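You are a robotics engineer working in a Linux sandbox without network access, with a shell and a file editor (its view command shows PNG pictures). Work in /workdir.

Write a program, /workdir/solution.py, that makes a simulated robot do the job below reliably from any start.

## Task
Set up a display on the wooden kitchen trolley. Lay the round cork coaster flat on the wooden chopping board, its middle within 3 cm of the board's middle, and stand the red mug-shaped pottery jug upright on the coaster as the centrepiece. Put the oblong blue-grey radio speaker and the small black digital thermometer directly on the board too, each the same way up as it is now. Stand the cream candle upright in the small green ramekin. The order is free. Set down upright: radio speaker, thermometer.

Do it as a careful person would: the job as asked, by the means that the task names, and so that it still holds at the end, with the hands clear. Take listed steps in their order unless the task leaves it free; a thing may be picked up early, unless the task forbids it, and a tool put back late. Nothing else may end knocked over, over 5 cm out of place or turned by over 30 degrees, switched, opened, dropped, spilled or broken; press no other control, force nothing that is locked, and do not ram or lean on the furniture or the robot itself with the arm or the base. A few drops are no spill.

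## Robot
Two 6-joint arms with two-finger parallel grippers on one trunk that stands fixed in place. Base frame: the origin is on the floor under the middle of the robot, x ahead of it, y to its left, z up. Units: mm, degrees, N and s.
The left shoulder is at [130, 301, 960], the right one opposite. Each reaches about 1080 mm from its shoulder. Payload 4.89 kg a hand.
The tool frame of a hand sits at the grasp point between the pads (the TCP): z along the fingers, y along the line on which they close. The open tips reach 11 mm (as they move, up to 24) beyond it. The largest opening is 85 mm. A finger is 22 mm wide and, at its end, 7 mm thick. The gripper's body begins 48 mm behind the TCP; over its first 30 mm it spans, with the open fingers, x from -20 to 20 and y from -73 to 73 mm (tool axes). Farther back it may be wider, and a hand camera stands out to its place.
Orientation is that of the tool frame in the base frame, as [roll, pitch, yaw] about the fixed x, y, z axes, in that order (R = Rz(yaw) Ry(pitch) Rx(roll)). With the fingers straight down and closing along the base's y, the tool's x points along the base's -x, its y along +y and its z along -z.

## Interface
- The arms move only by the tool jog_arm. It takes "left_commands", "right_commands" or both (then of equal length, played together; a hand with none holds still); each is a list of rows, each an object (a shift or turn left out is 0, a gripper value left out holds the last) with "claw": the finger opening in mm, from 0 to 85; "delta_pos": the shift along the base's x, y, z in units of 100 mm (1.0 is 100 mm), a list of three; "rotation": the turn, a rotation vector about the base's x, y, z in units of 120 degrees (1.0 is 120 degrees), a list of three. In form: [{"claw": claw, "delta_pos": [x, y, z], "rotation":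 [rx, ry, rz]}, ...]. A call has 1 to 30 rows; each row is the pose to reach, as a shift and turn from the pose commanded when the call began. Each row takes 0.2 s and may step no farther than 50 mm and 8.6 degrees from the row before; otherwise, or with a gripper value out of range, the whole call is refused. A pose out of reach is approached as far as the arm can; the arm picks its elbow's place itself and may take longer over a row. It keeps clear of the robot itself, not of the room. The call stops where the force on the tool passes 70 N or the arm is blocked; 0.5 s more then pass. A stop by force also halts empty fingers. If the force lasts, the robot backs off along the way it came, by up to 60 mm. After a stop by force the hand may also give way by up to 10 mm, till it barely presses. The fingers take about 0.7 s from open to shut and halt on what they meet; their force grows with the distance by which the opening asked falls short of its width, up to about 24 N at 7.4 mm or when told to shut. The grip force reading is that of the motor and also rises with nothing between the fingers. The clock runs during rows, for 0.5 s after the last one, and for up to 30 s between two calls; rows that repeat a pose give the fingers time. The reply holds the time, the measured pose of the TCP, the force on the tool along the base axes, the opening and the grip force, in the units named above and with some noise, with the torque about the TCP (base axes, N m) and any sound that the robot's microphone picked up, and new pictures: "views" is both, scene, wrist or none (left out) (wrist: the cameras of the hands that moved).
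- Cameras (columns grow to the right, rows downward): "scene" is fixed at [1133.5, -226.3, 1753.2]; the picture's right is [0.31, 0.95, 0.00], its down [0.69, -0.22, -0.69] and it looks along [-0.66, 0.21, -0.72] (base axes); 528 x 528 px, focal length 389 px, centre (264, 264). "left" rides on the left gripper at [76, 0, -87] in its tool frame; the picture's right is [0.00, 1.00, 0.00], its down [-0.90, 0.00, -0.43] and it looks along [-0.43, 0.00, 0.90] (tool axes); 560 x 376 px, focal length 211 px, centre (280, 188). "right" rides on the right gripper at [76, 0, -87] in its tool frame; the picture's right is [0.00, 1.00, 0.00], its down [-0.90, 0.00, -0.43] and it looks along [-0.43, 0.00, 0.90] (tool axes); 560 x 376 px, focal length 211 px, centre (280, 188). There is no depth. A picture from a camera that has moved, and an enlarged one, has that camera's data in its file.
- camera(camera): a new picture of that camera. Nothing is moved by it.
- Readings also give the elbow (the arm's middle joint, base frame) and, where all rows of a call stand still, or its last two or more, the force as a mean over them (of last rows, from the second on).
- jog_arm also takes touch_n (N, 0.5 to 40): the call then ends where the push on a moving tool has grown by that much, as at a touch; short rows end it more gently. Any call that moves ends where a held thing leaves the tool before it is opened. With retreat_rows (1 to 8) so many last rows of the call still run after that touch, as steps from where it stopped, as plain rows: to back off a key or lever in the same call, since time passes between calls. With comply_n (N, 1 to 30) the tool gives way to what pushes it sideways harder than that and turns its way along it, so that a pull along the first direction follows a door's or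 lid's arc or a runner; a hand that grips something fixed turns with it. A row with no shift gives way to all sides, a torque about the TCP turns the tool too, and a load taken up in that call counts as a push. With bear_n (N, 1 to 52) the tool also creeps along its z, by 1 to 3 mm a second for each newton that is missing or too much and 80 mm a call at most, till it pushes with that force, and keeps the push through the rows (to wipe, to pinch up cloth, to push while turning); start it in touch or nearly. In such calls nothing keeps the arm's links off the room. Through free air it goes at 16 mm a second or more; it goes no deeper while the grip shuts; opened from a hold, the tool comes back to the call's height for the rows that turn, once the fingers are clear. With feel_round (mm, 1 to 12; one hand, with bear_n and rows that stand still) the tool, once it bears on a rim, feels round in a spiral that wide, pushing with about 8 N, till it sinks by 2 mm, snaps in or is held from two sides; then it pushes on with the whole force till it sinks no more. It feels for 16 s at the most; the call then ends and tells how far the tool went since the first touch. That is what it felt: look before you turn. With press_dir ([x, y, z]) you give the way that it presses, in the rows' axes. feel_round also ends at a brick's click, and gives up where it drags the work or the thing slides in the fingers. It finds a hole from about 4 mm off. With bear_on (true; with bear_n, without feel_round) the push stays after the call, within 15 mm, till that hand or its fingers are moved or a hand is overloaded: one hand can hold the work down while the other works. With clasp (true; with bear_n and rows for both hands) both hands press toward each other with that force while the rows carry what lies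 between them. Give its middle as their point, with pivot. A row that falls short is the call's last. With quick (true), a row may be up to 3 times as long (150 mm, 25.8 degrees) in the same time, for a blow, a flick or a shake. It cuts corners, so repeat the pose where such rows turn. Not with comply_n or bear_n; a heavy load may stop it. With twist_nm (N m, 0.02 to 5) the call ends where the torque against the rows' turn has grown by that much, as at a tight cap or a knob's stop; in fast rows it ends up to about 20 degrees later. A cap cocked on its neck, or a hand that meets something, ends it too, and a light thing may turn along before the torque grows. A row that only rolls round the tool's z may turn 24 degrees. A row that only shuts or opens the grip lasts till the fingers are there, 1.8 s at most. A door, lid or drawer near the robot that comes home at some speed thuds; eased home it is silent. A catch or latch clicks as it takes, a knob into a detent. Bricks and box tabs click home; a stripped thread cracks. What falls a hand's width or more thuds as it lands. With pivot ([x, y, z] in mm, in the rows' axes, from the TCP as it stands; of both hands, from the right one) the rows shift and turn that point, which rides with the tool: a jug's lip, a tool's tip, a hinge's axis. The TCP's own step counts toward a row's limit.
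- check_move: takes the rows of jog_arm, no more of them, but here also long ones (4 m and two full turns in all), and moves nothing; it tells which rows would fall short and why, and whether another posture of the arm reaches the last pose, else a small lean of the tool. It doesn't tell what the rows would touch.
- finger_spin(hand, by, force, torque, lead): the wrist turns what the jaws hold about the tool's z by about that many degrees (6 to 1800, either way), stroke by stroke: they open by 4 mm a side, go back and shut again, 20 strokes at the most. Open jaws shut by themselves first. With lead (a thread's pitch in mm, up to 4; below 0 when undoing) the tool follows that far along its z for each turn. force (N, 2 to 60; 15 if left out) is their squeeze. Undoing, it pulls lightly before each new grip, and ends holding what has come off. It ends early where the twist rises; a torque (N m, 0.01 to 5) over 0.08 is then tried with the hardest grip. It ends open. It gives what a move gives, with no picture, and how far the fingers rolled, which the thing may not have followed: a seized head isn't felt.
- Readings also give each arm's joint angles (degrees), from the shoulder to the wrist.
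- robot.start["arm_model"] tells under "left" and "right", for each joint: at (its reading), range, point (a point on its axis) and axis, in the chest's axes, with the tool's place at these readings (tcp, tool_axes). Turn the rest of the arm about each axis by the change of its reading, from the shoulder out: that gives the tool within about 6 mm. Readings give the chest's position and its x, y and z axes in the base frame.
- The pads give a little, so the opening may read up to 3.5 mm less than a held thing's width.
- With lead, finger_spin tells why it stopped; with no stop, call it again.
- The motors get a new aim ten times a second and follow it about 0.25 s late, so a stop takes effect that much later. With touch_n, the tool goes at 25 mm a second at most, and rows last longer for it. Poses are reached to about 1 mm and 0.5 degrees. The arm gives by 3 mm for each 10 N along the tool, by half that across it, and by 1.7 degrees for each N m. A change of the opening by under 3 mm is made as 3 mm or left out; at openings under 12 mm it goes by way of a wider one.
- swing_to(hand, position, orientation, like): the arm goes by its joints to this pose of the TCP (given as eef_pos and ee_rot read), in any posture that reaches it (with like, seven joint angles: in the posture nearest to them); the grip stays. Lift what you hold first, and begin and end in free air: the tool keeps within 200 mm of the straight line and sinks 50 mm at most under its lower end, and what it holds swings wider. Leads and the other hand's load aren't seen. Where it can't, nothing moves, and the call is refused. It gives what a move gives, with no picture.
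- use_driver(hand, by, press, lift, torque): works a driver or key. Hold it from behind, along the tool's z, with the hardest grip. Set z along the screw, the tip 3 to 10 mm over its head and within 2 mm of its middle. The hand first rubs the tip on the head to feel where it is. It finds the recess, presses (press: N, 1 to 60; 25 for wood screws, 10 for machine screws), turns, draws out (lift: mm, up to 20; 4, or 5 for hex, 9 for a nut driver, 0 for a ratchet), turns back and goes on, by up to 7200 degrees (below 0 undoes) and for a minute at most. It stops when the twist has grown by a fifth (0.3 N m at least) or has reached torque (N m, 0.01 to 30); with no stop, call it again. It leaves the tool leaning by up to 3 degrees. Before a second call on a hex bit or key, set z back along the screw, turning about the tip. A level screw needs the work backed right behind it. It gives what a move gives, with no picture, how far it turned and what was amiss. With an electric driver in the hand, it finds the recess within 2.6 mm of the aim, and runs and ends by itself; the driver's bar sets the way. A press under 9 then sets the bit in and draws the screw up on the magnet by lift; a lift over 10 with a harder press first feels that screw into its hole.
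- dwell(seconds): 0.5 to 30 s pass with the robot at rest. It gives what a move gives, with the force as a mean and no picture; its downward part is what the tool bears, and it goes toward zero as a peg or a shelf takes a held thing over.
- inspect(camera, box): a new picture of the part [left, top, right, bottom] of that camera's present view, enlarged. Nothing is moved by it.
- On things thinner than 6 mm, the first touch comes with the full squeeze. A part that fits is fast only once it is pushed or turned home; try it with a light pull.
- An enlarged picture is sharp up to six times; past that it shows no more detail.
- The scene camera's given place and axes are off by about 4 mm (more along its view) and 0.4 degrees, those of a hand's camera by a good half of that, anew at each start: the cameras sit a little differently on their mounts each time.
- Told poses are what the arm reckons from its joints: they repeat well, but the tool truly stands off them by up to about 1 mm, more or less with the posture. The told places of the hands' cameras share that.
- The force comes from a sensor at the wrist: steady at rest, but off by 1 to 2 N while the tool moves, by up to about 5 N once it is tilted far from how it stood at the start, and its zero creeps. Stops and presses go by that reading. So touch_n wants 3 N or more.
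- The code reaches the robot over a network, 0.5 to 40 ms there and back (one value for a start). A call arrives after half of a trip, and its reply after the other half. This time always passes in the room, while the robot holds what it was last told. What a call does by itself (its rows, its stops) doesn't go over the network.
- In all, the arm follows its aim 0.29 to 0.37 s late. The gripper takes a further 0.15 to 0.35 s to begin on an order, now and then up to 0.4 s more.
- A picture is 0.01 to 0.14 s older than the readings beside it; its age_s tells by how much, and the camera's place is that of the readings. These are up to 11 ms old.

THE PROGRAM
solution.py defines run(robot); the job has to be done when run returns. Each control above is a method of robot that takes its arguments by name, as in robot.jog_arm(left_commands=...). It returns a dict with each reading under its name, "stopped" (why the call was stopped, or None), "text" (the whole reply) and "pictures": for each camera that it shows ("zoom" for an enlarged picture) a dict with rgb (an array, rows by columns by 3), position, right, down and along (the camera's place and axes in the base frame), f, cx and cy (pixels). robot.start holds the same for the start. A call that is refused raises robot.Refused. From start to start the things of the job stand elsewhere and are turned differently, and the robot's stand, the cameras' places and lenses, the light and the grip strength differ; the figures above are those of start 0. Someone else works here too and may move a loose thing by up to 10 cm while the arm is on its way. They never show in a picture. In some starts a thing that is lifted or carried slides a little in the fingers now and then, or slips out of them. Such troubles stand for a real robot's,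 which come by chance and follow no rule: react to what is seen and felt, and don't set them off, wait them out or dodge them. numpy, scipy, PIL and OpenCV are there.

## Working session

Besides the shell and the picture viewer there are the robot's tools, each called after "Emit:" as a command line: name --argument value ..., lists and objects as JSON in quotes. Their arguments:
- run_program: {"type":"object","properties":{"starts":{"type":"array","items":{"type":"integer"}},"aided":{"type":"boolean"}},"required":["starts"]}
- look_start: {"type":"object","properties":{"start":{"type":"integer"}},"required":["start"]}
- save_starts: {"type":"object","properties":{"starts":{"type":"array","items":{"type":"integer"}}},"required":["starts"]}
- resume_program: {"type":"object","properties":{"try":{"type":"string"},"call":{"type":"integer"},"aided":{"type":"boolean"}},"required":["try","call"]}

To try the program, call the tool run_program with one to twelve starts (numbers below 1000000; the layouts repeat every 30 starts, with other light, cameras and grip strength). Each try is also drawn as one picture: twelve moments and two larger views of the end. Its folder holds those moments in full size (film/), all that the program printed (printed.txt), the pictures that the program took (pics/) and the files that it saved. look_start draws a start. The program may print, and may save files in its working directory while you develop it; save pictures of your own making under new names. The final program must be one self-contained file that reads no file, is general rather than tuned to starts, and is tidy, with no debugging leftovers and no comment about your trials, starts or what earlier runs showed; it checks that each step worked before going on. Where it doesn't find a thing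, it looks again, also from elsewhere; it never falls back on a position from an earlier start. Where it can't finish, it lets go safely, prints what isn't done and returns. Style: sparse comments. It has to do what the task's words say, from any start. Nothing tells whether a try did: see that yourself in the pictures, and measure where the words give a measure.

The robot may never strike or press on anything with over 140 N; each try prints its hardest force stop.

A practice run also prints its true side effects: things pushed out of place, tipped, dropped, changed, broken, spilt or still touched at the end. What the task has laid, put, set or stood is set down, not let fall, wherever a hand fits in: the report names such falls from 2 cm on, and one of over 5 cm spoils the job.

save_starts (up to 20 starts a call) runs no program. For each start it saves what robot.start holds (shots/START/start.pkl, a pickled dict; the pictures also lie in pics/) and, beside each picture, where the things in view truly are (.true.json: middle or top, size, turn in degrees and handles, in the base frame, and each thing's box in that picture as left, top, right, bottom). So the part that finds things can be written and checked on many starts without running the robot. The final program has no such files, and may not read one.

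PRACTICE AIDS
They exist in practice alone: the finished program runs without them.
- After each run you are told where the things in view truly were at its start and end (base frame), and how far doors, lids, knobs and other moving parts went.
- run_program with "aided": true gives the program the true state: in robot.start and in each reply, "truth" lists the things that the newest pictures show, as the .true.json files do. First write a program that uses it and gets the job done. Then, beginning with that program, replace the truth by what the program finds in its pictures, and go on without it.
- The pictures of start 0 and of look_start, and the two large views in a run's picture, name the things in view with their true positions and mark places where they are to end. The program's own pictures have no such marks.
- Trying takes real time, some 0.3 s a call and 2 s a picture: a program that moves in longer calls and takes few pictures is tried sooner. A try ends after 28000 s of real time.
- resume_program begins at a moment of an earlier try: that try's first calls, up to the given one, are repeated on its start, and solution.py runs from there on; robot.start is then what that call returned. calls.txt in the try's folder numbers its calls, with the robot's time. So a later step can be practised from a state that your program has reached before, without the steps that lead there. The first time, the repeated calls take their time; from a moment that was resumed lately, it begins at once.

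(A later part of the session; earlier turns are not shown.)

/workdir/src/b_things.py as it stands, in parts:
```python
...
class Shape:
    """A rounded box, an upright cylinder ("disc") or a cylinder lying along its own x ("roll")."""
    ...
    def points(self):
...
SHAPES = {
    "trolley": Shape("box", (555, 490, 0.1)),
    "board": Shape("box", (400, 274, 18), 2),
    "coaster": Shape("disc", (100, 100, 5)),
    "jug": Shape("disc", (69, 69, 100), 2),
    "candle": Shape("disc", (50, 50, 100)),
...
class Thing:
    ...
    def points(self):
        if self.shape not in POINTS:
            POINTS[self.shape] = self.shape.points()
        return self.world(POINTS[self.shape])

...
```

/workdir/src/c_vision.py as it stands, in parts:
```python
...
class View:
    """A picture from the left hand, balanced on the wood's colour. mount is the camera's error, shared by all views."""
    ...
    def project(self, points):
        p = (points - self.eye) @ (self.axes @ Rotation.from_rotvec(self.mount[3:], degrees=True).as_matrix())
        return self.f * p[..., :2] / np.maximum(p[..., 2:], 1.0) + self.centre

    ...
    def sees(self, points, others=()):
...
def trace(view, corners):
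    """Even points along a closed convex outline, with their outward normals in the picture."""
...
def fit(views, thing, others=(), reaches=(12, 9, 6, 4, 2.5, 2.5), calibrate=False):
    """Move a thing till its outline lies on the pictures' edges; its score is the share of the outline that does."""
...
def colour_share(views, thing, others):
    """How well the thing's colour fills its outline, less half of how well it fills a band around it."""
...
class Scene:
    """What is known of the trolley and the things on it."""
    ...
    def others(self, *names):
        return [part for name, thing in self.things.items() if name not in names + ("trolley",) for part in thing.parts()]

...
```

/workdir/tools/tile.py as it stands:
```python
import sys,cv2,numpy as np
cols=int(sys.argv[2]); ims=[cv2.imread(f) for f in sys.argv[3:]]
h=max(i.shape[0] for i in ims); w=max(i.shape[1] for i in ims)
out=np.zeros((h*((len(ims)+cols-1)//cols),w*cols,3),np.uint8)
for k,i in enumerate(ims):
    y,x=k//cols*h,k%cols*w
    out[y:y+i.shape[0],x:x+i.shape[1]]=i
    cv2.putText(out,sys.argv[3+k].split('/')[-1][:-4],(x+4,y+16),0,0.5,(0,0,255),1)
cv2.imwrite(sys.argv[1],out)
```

```bash
cd /workdir; cut -c1-210 runs/009_start0/log.txt | head -230
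```

```text
  0    0.0    TRUE coaster [815.0, 100.0, 902.0] yaw 0.0 tilt 0 foot [900.0, 905.0]
  0    0.0    TRUE board [559.0, 206.0, 909.0] yaw -2.0 tilt 0 foot [900.0, 918.0]
  0    0.0    TRUE jug [820.0, 271.0, 950.0] yaw 90.0 tilt 0 foot [900.0, 1000.0]
  0    0.0    TRUE speaker [470.0, 495.0, 931.0] yaw 0.0 tilt 0 foot [900.0, 962.0]
  0    0.0    TRUE thermometer [351.0, 421.0, 927.0] yaw 36.0 tilt 0 foot [900.0, 955.0]
  0    0.0    TRUE candle [498.0, 422.0, 950.0] yaw -170.0 tilt 0 foot [900.0, 1000.0]
  0    0.0    TRUE ramekin [619.0, 413.0, 922.0] yaw 4.0 tilt 0 foot [900.0, 944.0]
  0    0.0    TRUE tin [756.0, 469.0, 957.0] yaw -2.0 tilt 0 foot [900.0, 1015.0]
  0    0.0    TRUE onion [763.0, 377.0, 932.0] yaw 0.0 tilt 0 foot [900.0, 964.0]
  0    0.0 > park_right
  1    1.3   jog r 3   [441.4, -458.2, 1195.5] [-180.0, 0.0, -179.8] F [0.1, 0.1, 0.0] T [-0.01, 0.01, 0.0] gap 85.2  
  2    3.2   jog r 6   [450.0, -400.3, 1199.9] [-180.0, 0.1, -179.9] F [0.0, -0.1, 0.1] T [0.03, -0.01, 0.01] gap 85.2  
  2    3.2 > survey
  3    5.9   jog l 10   [399.7, 305.2, 1300.1] [-180.0, 0.0, -179.9] F [-0.1, 0.3, -0.3] T [-0.03, 0.0, 0.0] gap 85.2  
  4    5.9   picture v004
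  5    9.0   jog l 12   [679.6, 305.1, 1299.4] [-180.0, 0.0, -180.0] F [-0.1, -0.6, 0.4] T [0.08, -0.01, 0.0] gap 85.2  
  6    9.0   picture v006
  7   12.9   jog l 16   [570.1, 199.6, 1300.0] [180.0, 0.1, 89.8] F [0.7, 0.2, 0.5] T [-0.02, 0.11, 0.0] gap 85.2  
  8   12.9   picture v008
  9   18.1   jog l 22   [570.7, 382.1, 1300.5] [-179.8, -0.1, -127.7] F [-0.2, -0.9, 0.1] T [0.13, -0.03, 0.01] gap 85.2  
 10   20.4   jog l 8   [569.9, 430.3, 1300.5] [179.9, -0.3, -89.9] F [0.6, -0.8, -0.7] T [0.12, 0.09, 0.0] gap 85.2  
 11   20.4   picture v011
 11   20.4     search jug -> jug  [822.4 247.8 900. ] yaw 0 score 0.69 err [ 2.4 -2.2] -90
 11   20.4   LOC4 True jug  [822.4 247.8 900. ] yaw 93 score 0.69 err [ 2.4 -2.2] 3
 11   20.4     search ramekin -> ramekin  [619.8 410.6 900. ] yaw 0 score 0.74 err [ 0.8 -2.4] 
 11   20.4   LOC4 True ramekin  [619.8 410.6 900. ] yaw 0 score 0.74 err [ 0.8 -2.4] 
 11   20.4     search speaker -> speaker  [470.8 492.8 900. ] yaw -0 score 0.65 err [ 0.8 -2.2] -0
 11   20.4   LOC4 True speaker  [470.8 492.8 900. ] yaw -0 score 0.65 err [ 0.8 -2.2] -0
 11   20.4     search candle -> candle  [499.1 420.6 900. ] yaw 0 score 0.65 err [ 1.1 -1.4] 
 11   20.4   LOC4 True candle  [499.1 420.6 900. ] yaw 0 score 0.65 err [ 1.1 -1.4] 
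 11   20.4     search thermometer -> thermometer  [353.4 419.5 900. ] yaw 35 score 0.62 err [ 2.4 -1.5] -1
 11   20.4   LOC4 True thermometer  [353.4 419.5 900. ] yaw 35 score 0.62 err [ 2.4 -1.5] -1
 11   20.4     search coaster -> coaster  [816.3  98.3 900. ] yaw 0 score 0.84 err [ 1.3 -1.7] 
 11   20.4   LOC4 True coaster  [816.3  98.3 900. ] yaw 0 score 0.84 err [ 1.3 -1.7] 
 11   20.4 UPDATE True board  [560.6 204.3 900. ] yaw -2 score 0.92 err [ 1.6 -1.7] -0 | trolley  [595.2 279.5 900. ] yaw -2 score 0.66  ['tin', 'onion']
 11   20.4 > transfer candle
 11   20.4 > aim candle
 11   20.4   grip Grip(turn=105, width=50, height=72, opening=72) goal [619.8 410.6 906. ] 30
 12   36.2   jog l 22   [509.5, 421.6, 1105.7] [-179.7, 0.2, 127.7] F [-0.2, -0.2, 0.6] T [0.04, -0.03, 0.02] gap 85.2  
 13   38.0   jog l 6   [499.9, 420.8, 1075.1] [-179.6, 0.3, 105.0] F [0.4, 0.2, 0.3] T [-0.01, 0.06, 0.01] gap 85.2  
 13   38.0 > examine candle
 14   38.0   picture v014
 14   38.0   LOC1 True candle  [498.7 421.5 900. ] yaw 0 score 0.82 err [ 0.7 -0.5] 
 14   38.0   grip Grip(turn=105, width=50, height=72, opening=72) goal [619.8 410.6 906. ] 0
 14   38.0 > take  
 15   40.0   jog l 3  claw=72.0 [499.9, 420.8, 1075.1] [-179.6, 0.3, 105.1] F [0.6, 0.3, 0.2] T [-0.03, 0.09, 0.01] gap 72.4  
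 16   41.3   jog l 3   [498.9, 421.0, 1075.1] [179.7, 0.1, 105.1] F [0.4, -0.2, -0.5] T [0.04, 0.06, 0.02] gap 72.4  
 17   42.6   jog l 3   [498.5, 421.5, 1044.7] [-179.9, -0.2, 104.5] F [-0.3, -0.3, 0.6] T [0.07, -0.04, 0.02] gap 72.4  
 18   46.5   jog l 6 {'touch_n': 4.0}  [498.5, 421.4, 971.8] [-179.9, -0.2, 105.1] F [-0.4, -0.2, 0.7] T [0.04, -0.04, 0.03] gap 72.4  
 19   48.4   jog l 3  claw=0.0 [498.5, 421.4, 971.8] [179.9, 0.0, 105.1] F [0.8, -0.7, 0.1] T [0.1, 0.09, 0.02] gap 49.6  
 19   48.4 > confirm_goal   
 19   48.4 > carry   [638.4 341.  944. ] 105.0
 20   52.3   jog l 16   [638.5, 340.8, 1033.8] [179.9, 0.0, 105.1] F [0.0, -0.6, -1.6] T [0.08, 0.01, -0.01] gap 49.6  
 20   52.3    TRUE candle [638.0, 341.0, 1012.0] yaw -170.0 tilt 0 foot [962.0, 1062.0]
 21   52.3   picture v021
 21   52.3   LOC1 True ramekin  [620.2 410.8 900. ] yaw 0 score 0.86 err [ 1.2 -2.2] 
 21   52.3 > carry   [620.2 410.8 906. ] 105.0
 22   54.5   jog l 7   [619.6, 411.1, 1034.2] [179.9, 0.0, 105.1] F [-0.1, -0.6, -1.8] T [0.08, -0.02, 0.0] gap 49.2  
 22   54.5    TRUE candle [619.0, 412.0, 1011.0] yaw -172.0 tilt 0 foot [961.0, 1061.0]
 22   54.5 > set_down  
 23   57.7   jog l 6 {'touch_n': 4.0}  [620.5, 411.0, 978.0] [180.0, 0.0, 105.1] F [0.2, -0.7, 1.0] T [0.13, -0.01, 0.01] gap 49.2 STOP stopped in row 5 (left hand): the force on the tool changed by as much as 
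 23   57.7    TRUE candle [620.0, 411.0, 955.0] yaw -172.0 tilt 0 foot [905.0, 1005.0]
 24   59.4   jog l 3  claw=66.0 [620.4, 411.0, 978.0] [180.0, 0.0, 105.1] F [-0.1, -1.0, 0.0] T [0.15, -0.01, 0.01] gap 66.8  
 25   61.7   jog l 8   [620.6, 410.8, 1046.6] [180.0, 0.0, 105.1] F [-0.4, -0.8, -0.4] T [0.12, -0.05, -0.01] gap 66.8  
 26   63.0   jog l 3   [620.4, 411.0, 1075.4] [180.0, 0.0, 105.1] F [0.4, -1.5, -0.4] T [0.21, 0.06, -0.01] gap 66.8  
 27   64.7   jog l 3  claw=85.0 [620.4, 411.0, 1075.4] [180.0, 0.0, 105.1] F [0.4, -1.5, -0.3] T [0.22, 0.06, -0.01] gap 85.2  
 27   64.7 > examine candle
 28   64.7   picture v028
 28   64.7   LOC1 True candle  [620.6 412.1 906. ] yaw 0 score 0.89 err [0.6 0.1] 
 28   64.7 > survey
 29   68.2   jog l 14   [679.9, 305.0, 1299.9] [-179.8, -0.1, 180.0] F [-1.0, -1.0, -0.2] T [0.13, -0.13, 0.0] gap 85.2  
 30   68.2   picture v030
 31   71.3   jog l 12   [400.1, 304.7, 1300.3] [179.7, -0.1, -180.0] F [0.0, -0.7, -0.4] T [0.1, 0.0, 0.01] gap 85.2  
 32   71.3   picture v032
 32   71.3   LOC2 True jug  [822.6 247.9 900. ] yaw 93 score 0.72 err [ 2.6 -2.1] 3
 32   71.3     search ramekin -> ramekin  [619.8 412.5 900. ] yaw 0 score 0.36 err [ 0.8 -0.5] 
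 32   71.3   LOC2 True ramekin  [619.8 412.5 900. ] yaw 0 score 0.36 err [ 0.8 -0.5] 
 32   71.3   LOC2 True speaker  [470.8 492.5 900. ] yaw -0 score 0.70 err [ 0.8 -2.5] -0
 32   71.3   LOC2 True candle  [621.4 408.2 906. ] yaw 0 score 0.85 err [ 1.4 -3.8] 
 32   71.3   LOC2 True thermometer  [353.6 419.2 900. ] yaw 37 score 0.69 err [ 2.6 -1.8] 1
 32   71.3   LOC2 True coaster  [816.3  98.3 900. ] yaw 0 score 0.87 err [ 1.3 -1.7] 
 32   71.3 UPDATE True board  [560.8 204.2 900. ] yaw -2 score 0.94 err [ 1.8 -1.8] -0 | trolley  [595.2 279.5 900. ] yaw -2 score 0.66  ['tin', 'onion']
 32   71.3 > place_coaster
 32   71.3 > overhang_coaster
 32   71.3 > hover coaster
 33   76.5   jog l 16   [796.5, 98.5, 1049.7] [-179.8, 0.3, -179.9] F [-0.6, 0.0, -0.2] T [0.0, -0.08, 0.03] gap 85.2  
 33   76.5 > examine coaster
 34   76.5   picture v034
 34   76.5   LOC1 True coaster  [816.5  97.7 900. ] yaw 0 score 0.73 err [ 1.5 -2.3] 
 34   76.5 > drag_coaster [ -2.2 -61.1   0. ] 15
 35   78.7   jog l 3  claw=20.0 [796.5, 98.5, 1049.8] [-179.8, 0.3, -179.9] F [-0.7, 0.0, -0.1] T [-0.01, -0.1, 0.02] gap 20.0  
 36   83.0   jog l 18   [817.1, 112.9, 949.2] [179.8, -0.1, -90.2] F [0.0, -0.9, -0.1] T [0.12, 0.01, 0.01] gap 20.0  
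 37   84.8   jog l 4 {'touch_n': 3}  [817.0, 112.4, 928.8] [179.8, -0.1, -90.2] F [-0.1, -0.9, 0.9] T [0.16, 0.0, 0.03] gap 20.0 STOP stopped in row 3 (left hand): the force on the tool changed by as much as wa
 38   86.3   jog l 4 {'bear_n': 6}  [817.0, 112.4, 928.8] [-180.0, -0.1, -90.2] F [-1.0, -0.6, 6.0] T [0.19, -0.02, 0.02] gap 20.0  
 39   89.9   jog l 15 {'bear_n': 6}  [815.0, 51.9, 929.2] [-180.0, 0.0, -90.1] F [-0.5, 3.3, 6.3] T [0.08, -0.1, 0.02] gap 20.0  
 39   89.9    TRUE coaster [816.0, 54.0, 902.0] yaw 0.0 tilt 0 foot [900.0, 905.0]
 40   91.4   jog l 4   [814.7, 51.7, 951.0] [179.8, -0.1, -90.2] F [0.3, -0.2, -1.1] T [0.03, 0.06, -0.02] gap 20.0  
 41   92.7   jog l 3   [815.4, 51.4, 954.6] [179.8, -0.1, -90.2] F [0.1, -0.7, -0.6] T [0.11, 0.02, -0.01] gap 20.0  
 42   94.4   jog l 5   [815.2, 51.3, 1050.3] [179.8, -0.1, -90.2] F [-0.4, -0.1, 0.2] T [0.02, -0.06, -0.01] gap 20.0  
 43   96.5   jog l 3  claw=85.0 [815.2, 51.3, 1050.3] [179.8, -0.1, -90.2] F [-0.3, -0.2, 0.0] T [0.04, -0.03, 0.0] gap 85.2  
 43   96.5 > hover coaster
 44  100.3   jog l 16   [794.6, 49.0, 1049.7] [-179.7, 0.0, -179.9] F [-1.0, -0.7, 0.6] T [0.13, -0.14, 0.02] gap 85.2  
 44  100.3 > examine coaster
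 45  100.3   picture v045
 45  100.3   LOC1 True coaster  [816.9  51.6 900. ] yaw 0 score 0.86 err [ 1.9 -1.4] 
 45  100.3 > drag_coaster [ -0.4 -12.1   0. ] 15
 46  102.5   jog l 3  claw=20.0 [794.6, 49.0, 1049.8] [-179.7, 0.0, -179.9] F [-1.0, -0.4, 0.6] T [0.06, -0.14, 0.02] gap 20.4  
 47  106.8   jog l 18   [817.8, 66.6, 949.0] [-180.0, 0.2, 90.0] F [-0.4, -1.0, 0.4] T [0.13, -0.05, 0.01] gap 20.4  
 48  108.7   jog l 4 {'touch_n': 3}  [816.8, 66.9, 929.2] [-180.0, 0.2, 90.0] F [0.6, -1.0, 1.0] T [0.12, 0.1, 0.0] gap 20.4 STOP stopped in row 3 (left hand): the force on the tool changed by as much as was as
 49  110.2   jog l 4 {'bear_n': 6}  [816.8, 66.9, 929.2] [-180.0, 0.2, 90.0] F [0.0, -0.9, 5.8] T [0.2, 0.12, 0.02] gap 20.4  
 50  111.8   jog l 5 {'bear_n': 6}  [817.0, 55.5, 928.9] [179.9, 0.1, 90.0] F [0.7, 1.9, 5.2] T [0.21, 0.16, -0.01] gap 20.4  
 50  111.8    TRUE coaster [816.0, 44.0, 902.0] yaw 0.0 tilt 0 foot [900.0, 905.0]
 51  113.3   jog l 4   [816.4, 55.1, 950.2] [-180.0, 0.2, 90.0] F [-0.1, -1.0, -0.8] T [0.14, -0.01, -0.01] gap 20.4  
 52  114.6   jog l 3   [817.4, 54.8, 954.3] [-180.0, 0.2, 90.0] F [-0.2, -0.9, -0.8] T [0.12, -0.02, -0.01] gap 20.4  
 53  116.3   jog l 5   [816.9, 55.0, 1049.8] [-180.0, 0.2, 90.0] F [0.4, 0.3, -0.6] T [-0.04, 0.07, 0.0] gap 20.4  
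 54  118.4   jog l 3  claw=85.0 [816.9, 55.0, 1049.8] [-180.0, 0.2, 90.0] F [0.2, 0.4, -0.4] T [-0.06, 0.03, 0.0] gap 85.2  
 54  118.4 > hover coaster
 55  122.2   jog l 16   [796.6, 42.2, 1049.5] [180.0, 0.1, -179.9] F [-0.2, -0.6, 0.8] T [0.08, -0.03, 0.02] gap 85.2  
 55  122.2 > examine coaster
 56  122.2   picture v056
 56  122.2   LOC1 True coaster  [817.3  41.5 900. ] yaw 0 score 0.86 err [ 1.3 -1.5] 
 56  122.2 > pinch_coaster
 57  127.1   jog r 19   [763.8, -90.6, 902.8] [90.0, 0.0, 157.9] F [-1.0, 1.5, 4.9] T [-0.64, 0.26, -0.22] gap 85.2  
 58  129.0   jog r 3  claw=24.0 [763.8, -90.6, 902.9] [90.0, 0.0, 157.9] F [-1.0, 1.5, 4.5] T [-0.59, 0.23, -0.22] gap 24.0  
 59  130.7   jog r 5   [781.4, -48.5, 903.3] [90.0, 0.0, 158.0] F [-1.4, 1.8, 4.6] T [-0.62, 0.24, -0.3] gap 24.0  
 59  130.7 > examine coaster
 60  130.7   picture v060
 60  130.7   LOC1 True coaster  [817.3  41.6 900. ] yaw 0 score 0.86 err [ 1.3 -1.4] 
 61  133.7   jog r 5 {'touch_n': 4.0}  [797.9, -6.9, 902.8] [90.0, 0.0, 158.0] F [-0.8, 0.8, 4.7] T [-0.62, 0.23, -0.17] gap 24.0  
 62  135.6   jog r 3  claw=0.0 [797.9, -6.9, 902.8] [90.0, 0.0, 158.0] F [-0.8, 0.7, 4.9] T [-0.64, 0.23, -0.17] gap 4.8  
 63  139.4   jog l 16   [500.4, 400.1, 1300.1] [180.0, 0.1, -179.9] F [-0.6, -0.7, 0.2] T [0.1, -0.09, 0.0] gap 85.2  
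 63  139.4 > lay_coaster
 64  142.7   jog r 13   [802.1, 4.1, 987.0] [117.9, 0.1, 158.3] F [-0.9, 1.2, 3.0] T [-0.45, 0.08, -0.19] gap 4.8  
 64  142.7    TRUE coaster [817.0, 48.0, 962.0] yaw -2.0 tilt 28 foot [929.0, 995.0]
 65  147.2   jog r 19   [542.4, 159.3, 987.2] [117.9, 0.1, 157.9] F [-0.5, 1.3, 2.5] T [-0.39, 0.08, -0.15] gap 4.8  
 65  147.2    TRUE coaster [558.0, 203.0, 962.0] yaw -2.0 tilt 28 foot [930.0, 995.0]
 66  149.0   jog r 4 {'touch_n': 3}  [542.4, 159.3, 966.9] [117.7, -0.2, 157.8] F [-0.6, 1.1, 2.3] T [-0.37, 0.07, -0.14] gap 4.8 STOP stopped in row 3 (right hand): the force on the tool changed by as much as 
 66  149.0    TRUE coaster [558.0, 203.0, 942.0] yaw -2.0 tilt 27 foot [910.0, 975.0]
 67  150.9   jog r 3  claw=36.0 [542.5, 159.2, 966.9] [117.7, -0.2, 157.8] F [-0.6, 1.0, 2.4] T [-0.36, 0.07, -0.14] gap 36.0  
 67  150.9    TRUE coaster [557.0, 200.0, 935.0] yaw -1.0 tilt 18 foot [912.0, 959.0]
 68  154.0   jog r 12   [546.9, 170.5, 955.1] [139.7, 0.0, 158.1] F [-0.3, 0.8, 1.0] T [-0.2, 0.0, -0.07] gap 36.0  
 68  154.0    TRUE coaster [559.0, 207.0, 931.0] yaw 0.0 tilt 12 foot [914.0, 947.0]
 69  156.7   jog r 10   [530.2, 129.1, 955.7] [139.7, 0.0, 158.1] F [-0.7, 1.2, 1.1] T [-0.25, -0.04, -0.13] gap 36.0  
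 69  156.7    TRUE coaster [558.0, 205.0, 920.0] yaw 1.0 tilt 0 foot [918.0, 923.0]
 70  158.7   jog r 7   [530.1, 128.9, 1055.5] [139.7, 0.0, 158.1] F [-0.2, 1.7, 1.0] T [-0.28, 0.01, -0.12] gap 36.0  
 70  158.7 > park_right
 71  160.0   jog r 3   [529.8, 129.0, 1075.2] [139.7, 0.1, 158.1] F [-0.1, 1.0, 1.2] T [-0.23, 0.02, -0.08] gap 36.0  
 72  163.9   jog r 16   [450.3, -400.5, 1199.3] [-179.8, 0.0, -180.0] F [-0.1, 0.4, -0.2] T [-0.05, 0.0, -0.01] gap 36.0  
 72  163.9 > hover coaster
 73  167.0   jog l 12   [540.6, 203.8, 1050.0] [180.0, 0.1, -179.9] F [0.3, -0.5, 0.7] T [0.04, 0.03, 0.01] gap 85.2  
 73  167.0 > examine coaster
 74  167.0   picture v074
 74  167.0   LOC1 True coaster  [559.2 203.6 918. ] yaw 0 score 0.85 err [ 1.2 -1.4] 
 74  167.0 > survey
 75  170.2   jog l 12   [680.3, 305.7, 1299.8] [180.0, 0.1, -179.9] F [-0.3, -1.4, -0.9] T [0.19, -0.02, -0.01] gap 85.2  
 76  170.2   picture v076
 77  173.3   jog l 12   [399.9, 304.4, 1299.9] [-180.0, -0.3, 179.6] F [-0.2, -1.2, -0.3] T [0.18, -0.01, 0.0] gap 85.2  
 78  173.3   picture v078
 78  173.3   LOC2 True jug  [822.8 248.1 900. ] yaw 93 score 0.75 err [ 2.8 -1.9] 3
 78  173.3     search ramekin -> ramekin  [619.9 412.6 900. ] yaw 0 score 0.45 err [ 0.9 -0.4] 
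 78  173.3   LOC2 True ramekin  [619.9 412.6 900. ] yaw 0 score 0.45 err [ 0.9 -0.4] 
 78  173.3   LOC2 True speaker  [470.8 492.6 900. ] yaw -0 score 0.74 err [ 0.8 -2.4] -0
 78  173.3   LOC2 True candle  [621.4 408.2 906. ] yaw 0 score 0.87 err [ 1.4 -2.8] 
 78  173.3   LOC2 True thermometer  [353.2 419.1 900. ] yaw 37 score 0.68 err [ 2.2 -1.9] 1
 78  173.3   LOC2 True coaster  [559.5 204.3 918. ] yaw 0 score 0.93 err [ 1.5 -0.7] 
 78  173.3 UPDATE True board  [560.4 204.4 900. ] yaw -2 score 0.94 err [ 1.4 -1.6] -0 | trolley  [595.2 279.5 900. ] yaw -2 score 0.66  ['tin', 'onion']
 78  173.3 > transfer jug
 78  173.3 > aim jug
 78  173.3   grip Grip(turn=45, width=69, height=76, opening=85) goal [559.5 204.3 923. ] 108
 79  178.6   jog l 16   [822.4, 247.9, 1075.0] [-179.9, 0.0, 138.3] F [-0.5, -1.0, 0.0] T [0.12, -0.07, 0.0] gap 85.2  
 79  178.6 > examine jug
 80  178.6   picture v080
 80  178.6   LOC1 True jug  [821.  247.1 900. ] yaw 90 score 0.75 err [ 1.  -2.9] 0
 80  178.6   grip Grip(turn=45, width=69, height=76, opening=85) goal [559.5 204.3 923. ] 90
 80  178.6 > take  
 81  180.0   jog l 3  claw=85.0 [822.4, 247.8, 1075.0] [-179.9, 0.0, 138.3] F [-0.3, -0.9, -0.3] T [0.12, -0.04, 0.01] gap 85.2  
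 82  181.3   jog l 3   [821.4, 247.5, 1074.7] [-179.9, 0.0, 135.0] F [0.4, 0.1, 0.4] T [-0.01, 0.07, 0.01] gap 85.2  
 83  182.6   jog l 3   [821.3, 246.6, 1045.3] [-179.9, 0.0, 135.0] F [0.2, -1.3, 0.2] T [0.18, 0.03, 0.01] gap 85.2  
 84  186.4   jog l 6 {'touch_n': 4.0}  [820.8, 247.1, 976.1] [-179.9, 0.0, 135.0] F [0.1, 0.2, 0.7] T [-0.04, 0.02, -0.01] gap 85.2  
 85  188.8   jog l 3  claw=0.0 [820.6, 247.3, 976.4] [179.9, -0.1, 135.0] F [1.0, -0.7, 0.5] T [0.07, 0.11, -0.01] gap 68.8  
 85  188.8 > confirm_goal   
 85  188.8 > carry   [610.4 153.4 923. ] 135.0
 86  192.9   jog l 17   [610.2, 153.6, 1016.4] [179.9, 0.0, 135.0] F [-0.5, -0.2, -3.0] T [0.0, -0.06, -0.01] gap 68.8  
 86  192.9    TRUE jug [608.0, 176.0, 990.0] yaw 90.0 tilt 0 foot [940.0, 1040.0]
 87  192.9   picture v087
 87  192.9   LOC1 True coaster  [559.9 203.3 918. ] yaw 0 score 0.67 err [ 1.9 -1.7] 
 87  192.9 > carry   [559.9 203.3 923. ] 135.0
 88  195.0   jog l 7   [560.1, 203.6, 1017.4] [179.9, -0.1, 135.0] F [0.3, 0.0, -1.2] T [-0.02, 0.05, 0.0] gap 68.8  
 88  195.0    TRUE jug [559.0, 225.0, 989.0] yaw 90.0 tilt 3 foot [935.0, 1042.0]
 88  195.0 > set_down  
 89  196.6   jog l 4 {'touch_n': 4.0}  [560.2, 203.4, 1002.1] [179.9, 0.0, 135.0] F [0.0, -0.9, -0.8] T [0.09, 0.01, 0.01] gap 68.8 STOP stopped in row 2 (left hand): the force on the tool changed by as much as
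 89  196.6    TRUE jug [559.0, 225.0, 974.0] yaw 90.0 tilt 3 foot [920.0, 1027.0]
 90  198.5   jog l 3  claw=85.0 [560.2, 203.5, 1002.1] [179.9, -0.1, 135.0] F [0.3, -0.8, 0.8] T [0.11, 0.04, 0.01] gap 85.2  
 90  198.5    TRUE jug [561.0, 223.0, 973.0] yaw 90.0 tilt 0 foot [923.0, 1023.0]
 91  200.8   jog l 8   [559.9, 203.7, 1062.6] [179.9, 0.0, 135.0] F [-0.1, -1.0, -0.6] T [0.15, 0.01, -0.01] gap 85.2  
 92  202.1   jog l 3   [559.8, 203.5, 1093.2] [179.9, -0.1, 135.0] F [0.1, -0.7, 0.4] T [0.1, 0.02, -0.01] gap 85.2  
 93  203.3   jog l 3  claw=85.0 [559.9, 203.5, 1093.2] [179.9, -0.1, 135.0] F [0.0, -0.6, 0.1] T [0.08, 0.0, -0.01] gap 85.2  
 93  203.3 > examine jug
 94  203.3   picture v094
 94  203.3   LOC1 True jug  [562.3 199.7 923. ] yaw 90 score 0.71 err [ 1.3 -2.3] 0
 94  203.3 > survey
 95  206.1   jog l 10   [680.0, 304.7, 1300.1] [-179.9, 0.5, 179.9] F [0.1, -0.8, -0.2] T [0.11, 0.02, -0.01] gap 85.2  
 96  206.1   picture v096
 97  209.3   jog l 12   [400.2, 304.7, 1299.8] [180.0, -0.1, 179.9] F [0.5, -1.1, 0.0] T [0.15, 0.08, -0.01] gap 85.2  
 98  209.3   picture v098
 98  209.3   LOC2 True jug  [562.3 199.1 923. ] yaw 90 score 0.66 err [ 1.3 -2.9] 0
 98  209.3     search ramekin -> ramekin  [619.8 412.8 900. ] yaw 0 score 0.43 err [ 0.8 -0.2] 
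 98  209.3   LOC2 True ramekin  [619.8 412.8 900. ] yaw 0 score 0.43 err [ 0.8 -0.2] 
 98  209.3   LOC2 True speaker  [470.7 492.2 900. ] yaw 0 score 0.71 err [ 0.7 -2.8] 0
 98  209.3   LOC2 True candle  [621.3 408.2 906. ] yaw 0 score 0.88 err [ 1.3 -2.8] 
 98  209.3   LOC2 True thermometer  [353.4 418.9 900. ] yaw 37 score 0.73 err [ 2.4 -2.1] 1
 98  209.3     search coaster -> coaster  [824.6 431.5 900. ] yaw 0 score 0.38 err [266.6 226.5] 
 98  209.3   LOC2 True coaster  [824.6 431.5 900. ] yaw 0 score 0.38 err [266.6 226.5] 
 98  209.3 UPDATE True board  [560.6 204.3 900. ] yaw -2 score 0.94 err [ 1.6 -1.7] 0 | trolley  [595.2 279.5 900. ] yaw -2 score 0.66  ['tin', 'onion']
 98  209.3 > place_coaster
 98  209.3 > overhang_coaster
 98  209.3 > hover coaster
 99  214.9   jog l 16   [804.6, 431.3, 1049.9] [180.0, -0.1, 179.9] F [-0.2, -1.0, -0.2] T [0.15, -0.02, 0.01] gap 85.2  
 99  214.9 > examine coaster
100  214.9   picture v100
100  214.9     search coaster -> coaster  [840.7 399.3 900. ] yaw 0 score 0.32 err [282.7 194.3] 
100  214.9   LOC1 False coaster  [824.6 431.5 900. ] yaw 0 score 0.38 err [266.6 226.5] 
100  214.9 TROUBLE examine the coaster is not where it was expected
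100  214.9 > survey
101  218.4   jog l 12   [679.7, 306.1, 1299.9] [180.0, -0.1, 179.9] F [0.4, -0.1, 0.1] T [0.02, 0.06, 0.0] gap 85.2  
102  218.4   picture v102
103  221.5   jog l 12   [400.4, 304.6, 1300.1] [-179.9, 0.1, -179.7] F [0.8, -1.1, 0.8] T [0.16, 0.11, 0.0] gap 85.2  
104  221.5   picture v104
104  221.5   LOC2 True jug  [562.7 198.8 918. ] yaw 90 score 0.64 err [ 1.7 -3.2] 0
104  221.5     search ramekin -> ramekin  [619.8 412.4 900. ] yaw 0 score 0.44 err [ 0.8 -0.6] 
```

View /workdir/runs/009_start0/film.png

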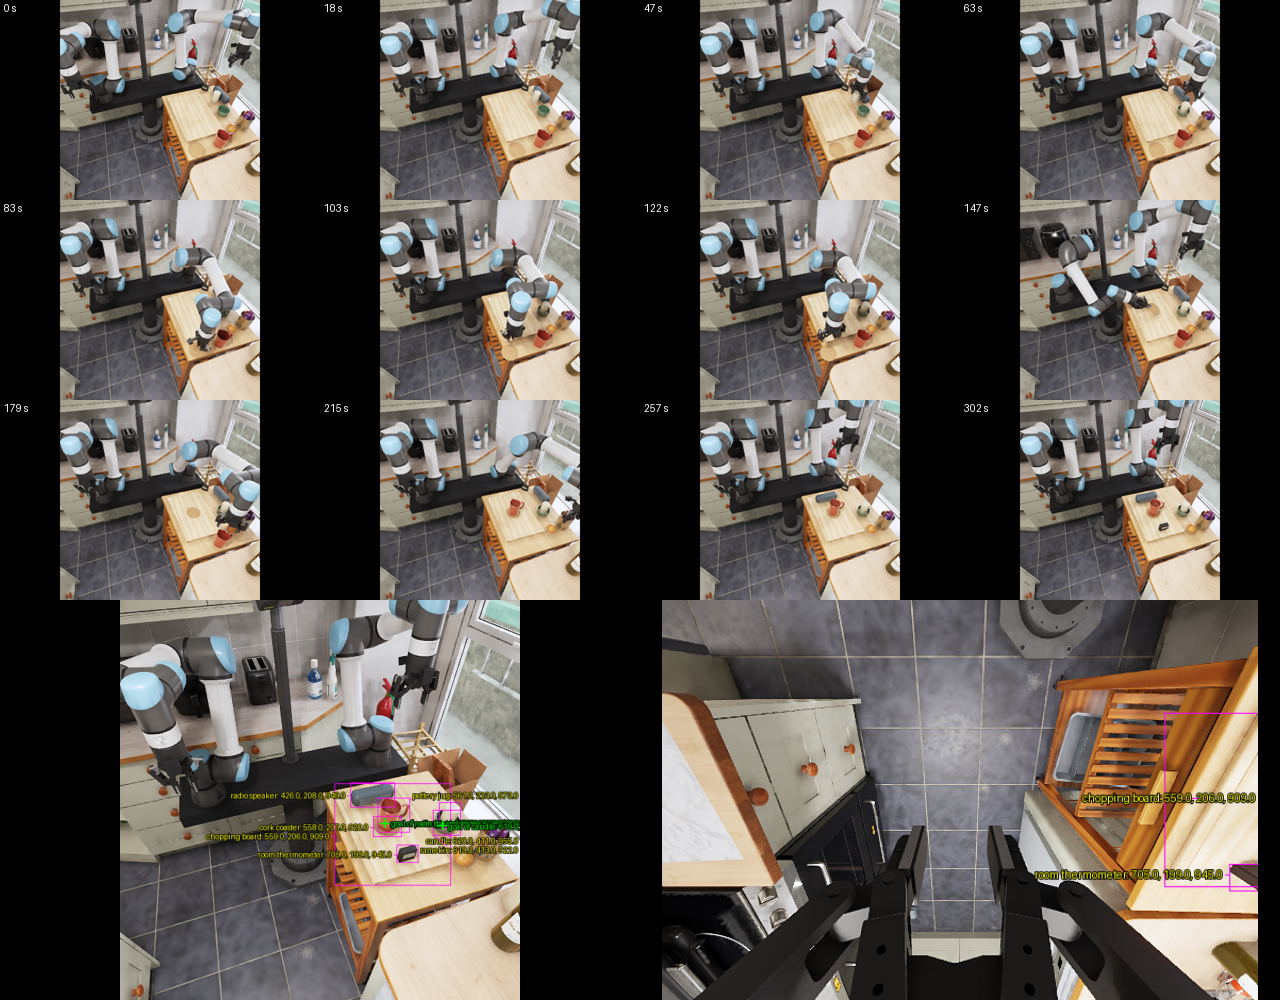

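```bash
cd /workdir; grep -E "coaster|TROUBLE|END" runs/009_start0/log.txt | tail -22 | cut -c1-170; echo; grep -E "TRUE|TROUBLE|END|grip" runs/009_start2/log.txt | tail -n +8| cut -c1-170 | head -50; grep -E "LOC.*(coaster|ramekin)" runs/009_start2/log.txt | cut -c1-120 | tail -12; python3 tools/tile.py out/a.png 2 runs/009_start0/v021.png runs/009_start0/v087.png runs/009_start0/v094.png runs/009_start0/v096.png runs/009_start0/v098.png runs/009_start0/v100.png
```

```text
 69  156.7    TRUE coaster [558.0, 205.0, 920.0] yaw 1.0 tilt 0 foot [918.0, 923.0]
 72  163.9 > hover coaster
 73  167.0 > examine coaster
 74  167.0   LOC1 True coaster  [559.2 203.6 918. ] yaw 0 score 0.85 err [ 1.2 -1.4] 
 78  173.3   LOC2 True coaster  [559.5 204.3 918. ] yaw 0 score 0.93 err [ 1.5 -0.7] 
 87  192.9   LOC1 True coaster  [559.9 203.3 918. ] yaw 0 score 0.67 err [ 1.9 -1.7] 
 98  209.3     search coaster -> coaster  [824.6 431.5 900. ] yaw 0 score 0.38 err [266.6 226.5] 
 98  209.3   LOC2 True coaster  [824.6 431.5 900. ] yaw 0 score 0.38 err [266.6 226.5] 
 98  209.3 > place_coaster
 98  209.3 > overhang_coaster
 98  209.3 > hover coaster
 99  214.9 > examine coaster
100  214.9     search coaster -> coaster  [840.7 399.3 900. ] yaw 0 score 0.32 err [282.7 194.3] 
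100  214.9   LOC1 False coaster  [824.6 431.5 900. ] yaw 0 score 0.38 err [266.6 226.5] 
100  214.9 TROUBLE examine the coaster is not where it was expected
104  221.5     search coaster -> coaster  [559.9 203.7 918. ] yaw 0 score 0.36 err [ 1.9 -1.3] 
104  221.5   LOC2 True coaster  [559.9 203.7 918. ] yaw 0 score 0.36 err [ 1.9 -1.3] 
122  259.9     search coaster -> coaster  [559.7 203.5 918. ] yaw 0 score 0.41 err [ 1.7 -1.5] 
122  259.9   LOC2 True coaster  [559.7 203.5 918. ] yaw 0 score 0.41 err [ 1.7 -1.5] 
141  302.0     search coaster -> coaster  [559.9 203.7 918. ] yaw 0 score 0.36 err [ 1.9 -1.3] 
141  302.0   LOC2 True coaster  [559.9 203.7 918. ] yaw 0 score 0.36 err [ 1.9 -1.3] 
141  302.0 END cpu 26

  5    8.8    TRUE onion [713.0, 427.0, 932.0] yaw 0.0 tilt 0 foot [900.0, 964.0]
  9   17.7    TRUE tin [706.0, 519.0, 957.0] yaw -2.0 tilt 0 foot [900.0, 1015.0]
 11   19.9   grip Grip(turn=180, width=50, height=72, opening=72) goal [592.  488.3 906. ] 15
 13   34.6   grip Grip(turn=180, width=50, height=72, opening=72) goal [592.  488.3 906. ] 15
 19   49.9    TRUE candle [660.0, 505.0, 1114.0] yaw -83.0 tilt 0 foot [1063.0, 1164.0]
 21   52.0    TRUE candle [591.0, 492.0, 1114.0] yaw -83.0 tilt 0 foot [1063.0, 1164.0]
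 22   59.3    TRUE candle [591.0, 492.0, 955.0] yaw -83.0 tilt 0 foot [905.0, 1005.0]
 38   92.0    TRUE coaster [766.0, 102.0, 902.0] yaw 0.0 tilt 0 foot [900.0, 905.0]
 48  112.1    TRUE coaster [766.0, 96.0, 902.0] yaw 0.0 tilt 0 foot [900.0, 905.0]
 62  142.6    TRUE coaster [769.0, 101.0, 963.0] yaw -2.0 tilt 27 foot [931.0, 995.0]
 63  147.1    TRUE coaster [509.0, 253.0, 963.0] yaw -2.0 tilt 28 foot [930.0, 996.0]
 64  148.8    TRUE coaster [507.0, 253.0, 943.0] yaw -2.0 tilt 28 foot [910.0, 975.0]
 65  150.7    TRUE coaster [506.0, 250.0, 936.0] yaw -1.0 tilt 18 foot [912.0, 959.0]
 66  153.7    TRUE coaster [509.0, 258.0, 931.0] yaw 0.0 tilt 13 foot [914.0, 948.0]
 67  156.3    TRUE coaster [509.0, 256.0, 920.0] yaw 1.0 tilt 0 foot [918.0, 923.0]
 76  171.7   grip Grip(turn=45, width=69, height=76, opening=85) goal [510.4 256.4 923. ] 108
 78  175.7   grip Grip(turn=45, width=69, height=76, opening=85) goal [510.4 256.4 923. ] 90
 84  189.2    TRUE jug [558.0, 228.0, 990.0] yaw 90.0 tilt 0 foot [940.0, 1041.0]
 86  191.2    TRUE jug [509.0, 277.0, 991.0] yaw 90.0 tilt 0 foot [941.0, 1041.0]
 87  193.0    TRUE jug [509.0, 277.0, 973.0] yaw 90.0 tilt 0 foot [923.0, 1023.0]
 96  205.0   grip Grip(turn=180, width=55, height=40, opening=78) goal [366.5 260.7 918. ] 88
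 98  211.5   grip Grip(turn=180, width=55, height=40, opening=78) goal [366.5 260.7 918. ] 88
103  222.3    TRUE speaker [352.0, 506.0, 931.0] yaw 49.0 tilt 0 foot [900.0, 962.0]
104  226.6    TRUE speaker [366.0, 259.0, 966.0] yaw 88.0 tilt 1 foot [935.0, 998.0]
105  228.2    TRUE speaker [366.0, 259.0, 949.0] yaw 88.0 tilt 0 foot [918.0, 981.0]
114  242.2 TROUBLE choose_grip no room to take and place the thermometer
118  250.2 TROUBLE choose_grip no room to take and place the thermometer
122  258.2 TROUBLE choose_grip no room to take and place the thermometer
126  266.2 TROUBLE choose_grip no room to take and place the thermometer
130  274.1 TROUBLE choose_grip no room to take and place the thermometer
134  282.1 END cpu 40
114  242.2   LOC2 True ramekin  [592.  488.3 900. ] yaw 0 score 0.35 err [ 2.  -1.7] 
114  242.2   LOC2 True coaster  [510.9 256.2 918. ] yaw 0 score 0.48 err [1.9 0.2] 
118  250.2   LOC2 True ramekin  [592.2 488.4 900. ] yaw 0 score 0.35 err [ 2.2 -1.6] 
118  250.2   LOC2 True coaster  [510.8 256.1 918. ] yaw 0 score 0.50 err [1.8 0.1] 
122  258.2   LOC2 True ramekin  [592.2 488.3 900. ] yaw 0 score 0.36 err [ 2.2 -1.7] 
122  258.2   LOC2 True coaster  [511.  255.8 918. ] yaw 0 score 0.48 err [ 2.  -0.2] 
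126  266.2   LOC2 True ramekin  [592.3 488.5 900. ] yaw 0 score 0.36 err [ 2.3 -1.5] 
126  266.2   LOC2 True coaster  [511. 256. 918.] yaw 0 score 0.49 err [ 2. -0.] 
130  274.1   LOC2 True ramekin  [592.2 488.4 900. ] yaw 0 score 0.35 err [ 2.2 -1.6] 
130  274.1   LOC2 True coaster  [511. 256. 918.] yaw 0 score 0.50 err [2. 0.] 
134  282.1   LOC2 True ramekin  [592.4 488.5 900. ] yaw 0 score 0.33 err [ 2.4 -1.5] 
134  282.1   LOC2 True coaster  [511.2 256.  918. ] yaw 0 score 0.48 err [2.2 0. ] 
```

View /workdir/out/a.png

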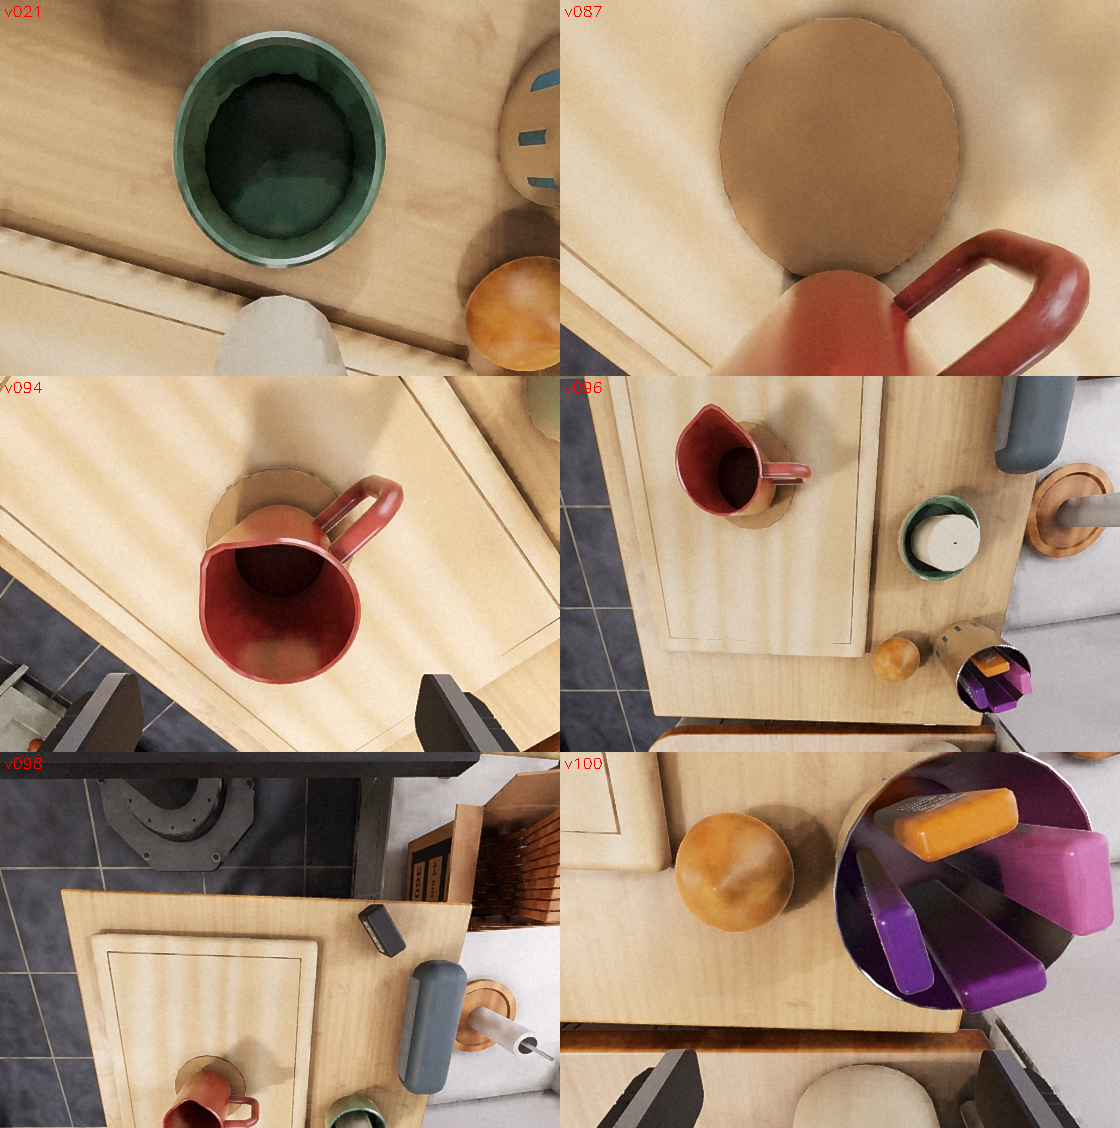

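```bash
cd /workdir; cat > tools/off.py <<'E'
import glob,pickle,sys,time
exec(''.join(open(f).read() for f in sorted(glob.glob('/workdir/src/*.py'))))
np.set_printoptions(precision=2,suppress=True,linewidth=170)
def load(d,*ns):
    V=[];mount=None
    for n in ns:
        p=pickle.load(open('%s/v%03d.pkl'%(d,n),'rb')); pic=p['pic']; pic['rgb']=cv2.imread('%s/v%03d.png'%(d,n))[:,:,::-1].copy()
        if mount is None: mount=p['mount']
        mount[:]=p['mount']
        V.append(View(pic,p['tcp'],p['tool'],p['gap'],mount))
    S=Scene()
    for k,(kind,size,r,foot,yaw) in p['things'].items(): S.things[k]=Thing(k,Shape(kind,size,r),foot,yaw)
    return V,S,p['truth']
def draw(view,things,col=(255,0,0)):
    im=(np.clip(view.rgb,0,1)*255).astype(np.uint8)[:,:,::-1].copy()
    for t in things:
        h=cv2.convexHull((view.project(t.points())*8).astype(np.int32)); cv2.polylines(im,[h],True,col,1,cv2.LINE_AA,3)
    return im
E
python3 - <<'E'
exec(open('/workdir/tools/off.py').read())
for d,ns in (('runs/009_start0',(96,98)),('runs/009_start0',(94,)),('runs/009_start0',(28,)),('runs/009_start2',(112,114))):
    V,S,T=load(d,*ns)
    for k in ('coaster','ramekin'):
        o=S.others(k); t=fit(V,S[k],o)
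        print(d,ns,k,'%.2f %.2f'%(t.score,colour_share(V,t,o)),[round(float(v.sees(trace(v,t.points())[0],o).mean()),2) for v in V])
V,S,T=load('runs/009_start0',96,98)
o=S.others('coaster'); t=fit(V,Thing('coaster',SHAPES['coaster'],np.array([824.6,431.5,900])),o); print('%.2f %.2f'%(t.score,colour_share(V,t,o)),[round(float(v.sees(trace(v,t.points())[0],o).mean()),2) for v in V])
a=draw(V[0],[t,S['tin'],S['jug'],S['coaster']])
V,S,T=load('runs/009_start2',114)
v=V[0]; b=draw(v,[S['thermometer']])
for x in (190,200,210,220,230):
    u=v.project(np.array([[x,100,960.],[x,200,960]])).astype(int); cv2.line(b,tuple(u[0]),tuple(u[1]),(0,255,0))
cv2.imwrite('out/a.png',np.vstack([np.hstack([a,b]),np.hstack([cv2.resize(cv2.imread('runs/009_start2/film/'+sorted(__import__('os').listdir('runs/009_start2/film'))[0])[100:400,150:500],(560,480)),np.zeros((480,560,3),np.uint8)])]))
E
ls runs/009_start2/film; sed -n '/^ 98 /,/^106 /p' runs/009_start2/log.txt | cut -c1-190
```

```text
runs/009_start0 (96, 98) coaster 0.96 0.40 [0.52, 0.52]
runs/009_start0 (96, 98) ramekin 0.86 0.51 [0.8, 0.51]
runs/009_start0 (94,) coaster 0.95 0.35 [0.4]
runs/009_start0 (94,) ramekin 0.00 0.00 [0.12]
runs/009_start0 (28,) coaster 0.00 0.00 [0.0]
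runs/009_start0 (28,) ramekin 0.88 0.76 [0.67]
runs/009_start2 (112, 114) coaster 0.99 0.51 [0.53, 0.44]
runs/009_start2 (112, 114) ramekin 0.82 0.43 [0.61, 0.72]
0.53 0.73 [0.43, 0.0]
00_0s.png
01_18s.png
02_50s.png
03_64s.png
04_85s.png
05_103s.png
06_123s.png
07_147s.png
08_176s.png
09_197s.png
10_239s.png
11_282s.png
 98  211.5   picture v098
 98  211.5   LOC1 True speaker  [351.8 507.5 900. ] yaw 50 score 0.92 err [ 2.8 -0.5] 1
 98  211.5   grip Grip(turn=180, width=55, height=40, opening=78) goal [366.5 260.7 918. ] 88
 98  211.5 > take  
 99  213.2   jog l 3  claw=78.0 [351.6, 506.8, 1075.5] [179.9, -0.2, -130.4] F [0.3, -0.1, -0.2] T [0.0, 0.05, 0.02] gap 77.9  
100  214.4   jog l 3   [351.5, 507.8, 1074.6] [179.9, -0.2, -130.4] F [0.1, 0.4, -0.4] T [-0.06, 0.02, 0.01] gap 77.9  
101  215.7   jog l 3   [351.7, 508.0, 1035.8] [-179.7, 0.2, -130.8] F [0.1, 0.4, 0.1] T [-0.07, 0.01, 0.02] gap 77.9  
102  220.5   jog l 7 {'touch_n': 4.0}  [352.0, 506.9, 939.4] [-180.0, 0.4, -130.5] F [-0.2, 0.2, 0.2] T [-0.04, -0.02, 0.02] gap 77.9  
103  222.3   jog l 3  claw=0.0 [351.8, 507.0, 939.9] [179.9, 0.4, -130.5] F [-0.4, 0.3, 0.0] T [0.1, -0.22, 0.04] gap 56.0  
103  222.3    TRUE speaker [352.0, 506.0, 931.0] yaw 49.0 tilt 0 foot [900.0, 962.0]
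103  222.3 > confirm_goal   
103  222.3 > carry   [366.5 260.7 918. ] 268.0711461295633
104  226.6   jog l 17   [366.7, 260.7, 975.3] [179.9, -0.1, -91.7] F [0.0, 0.0, -4.4] T [-0.01, 0.03, 0.01] gap 56.0  
104  226.6    TRUE speaker [366.0, 259.0, 966.0] yaw 88.0 tilt 1 foot [935.0, 998.0]
104  226.6 > set_down  
105  228.2   jog l 4 {'touch_n': 4.0}  [367.0, 260.7, 958.2] [179.9, 0.0, -91.7] F [0.1, -0.1, -3.2] T [0.03, 0.0, 0.01] gap 56.0 STOP stopped in row 3 (left hand): the force on the tool cha
105  228.2    TRUE speaker [366.0, 259.0, 949.0] yaw 88.0 tilt 0 foot [918.0, 981.0]
106  229.8   jog l 3  claw=71.0 [367.0, 260.7, 958.3] [179.9, 0.0, -91.7] F [-0.1, 0.3, -0.2] T [-0.05, -0.01, 0.02] gap 71.6  
```

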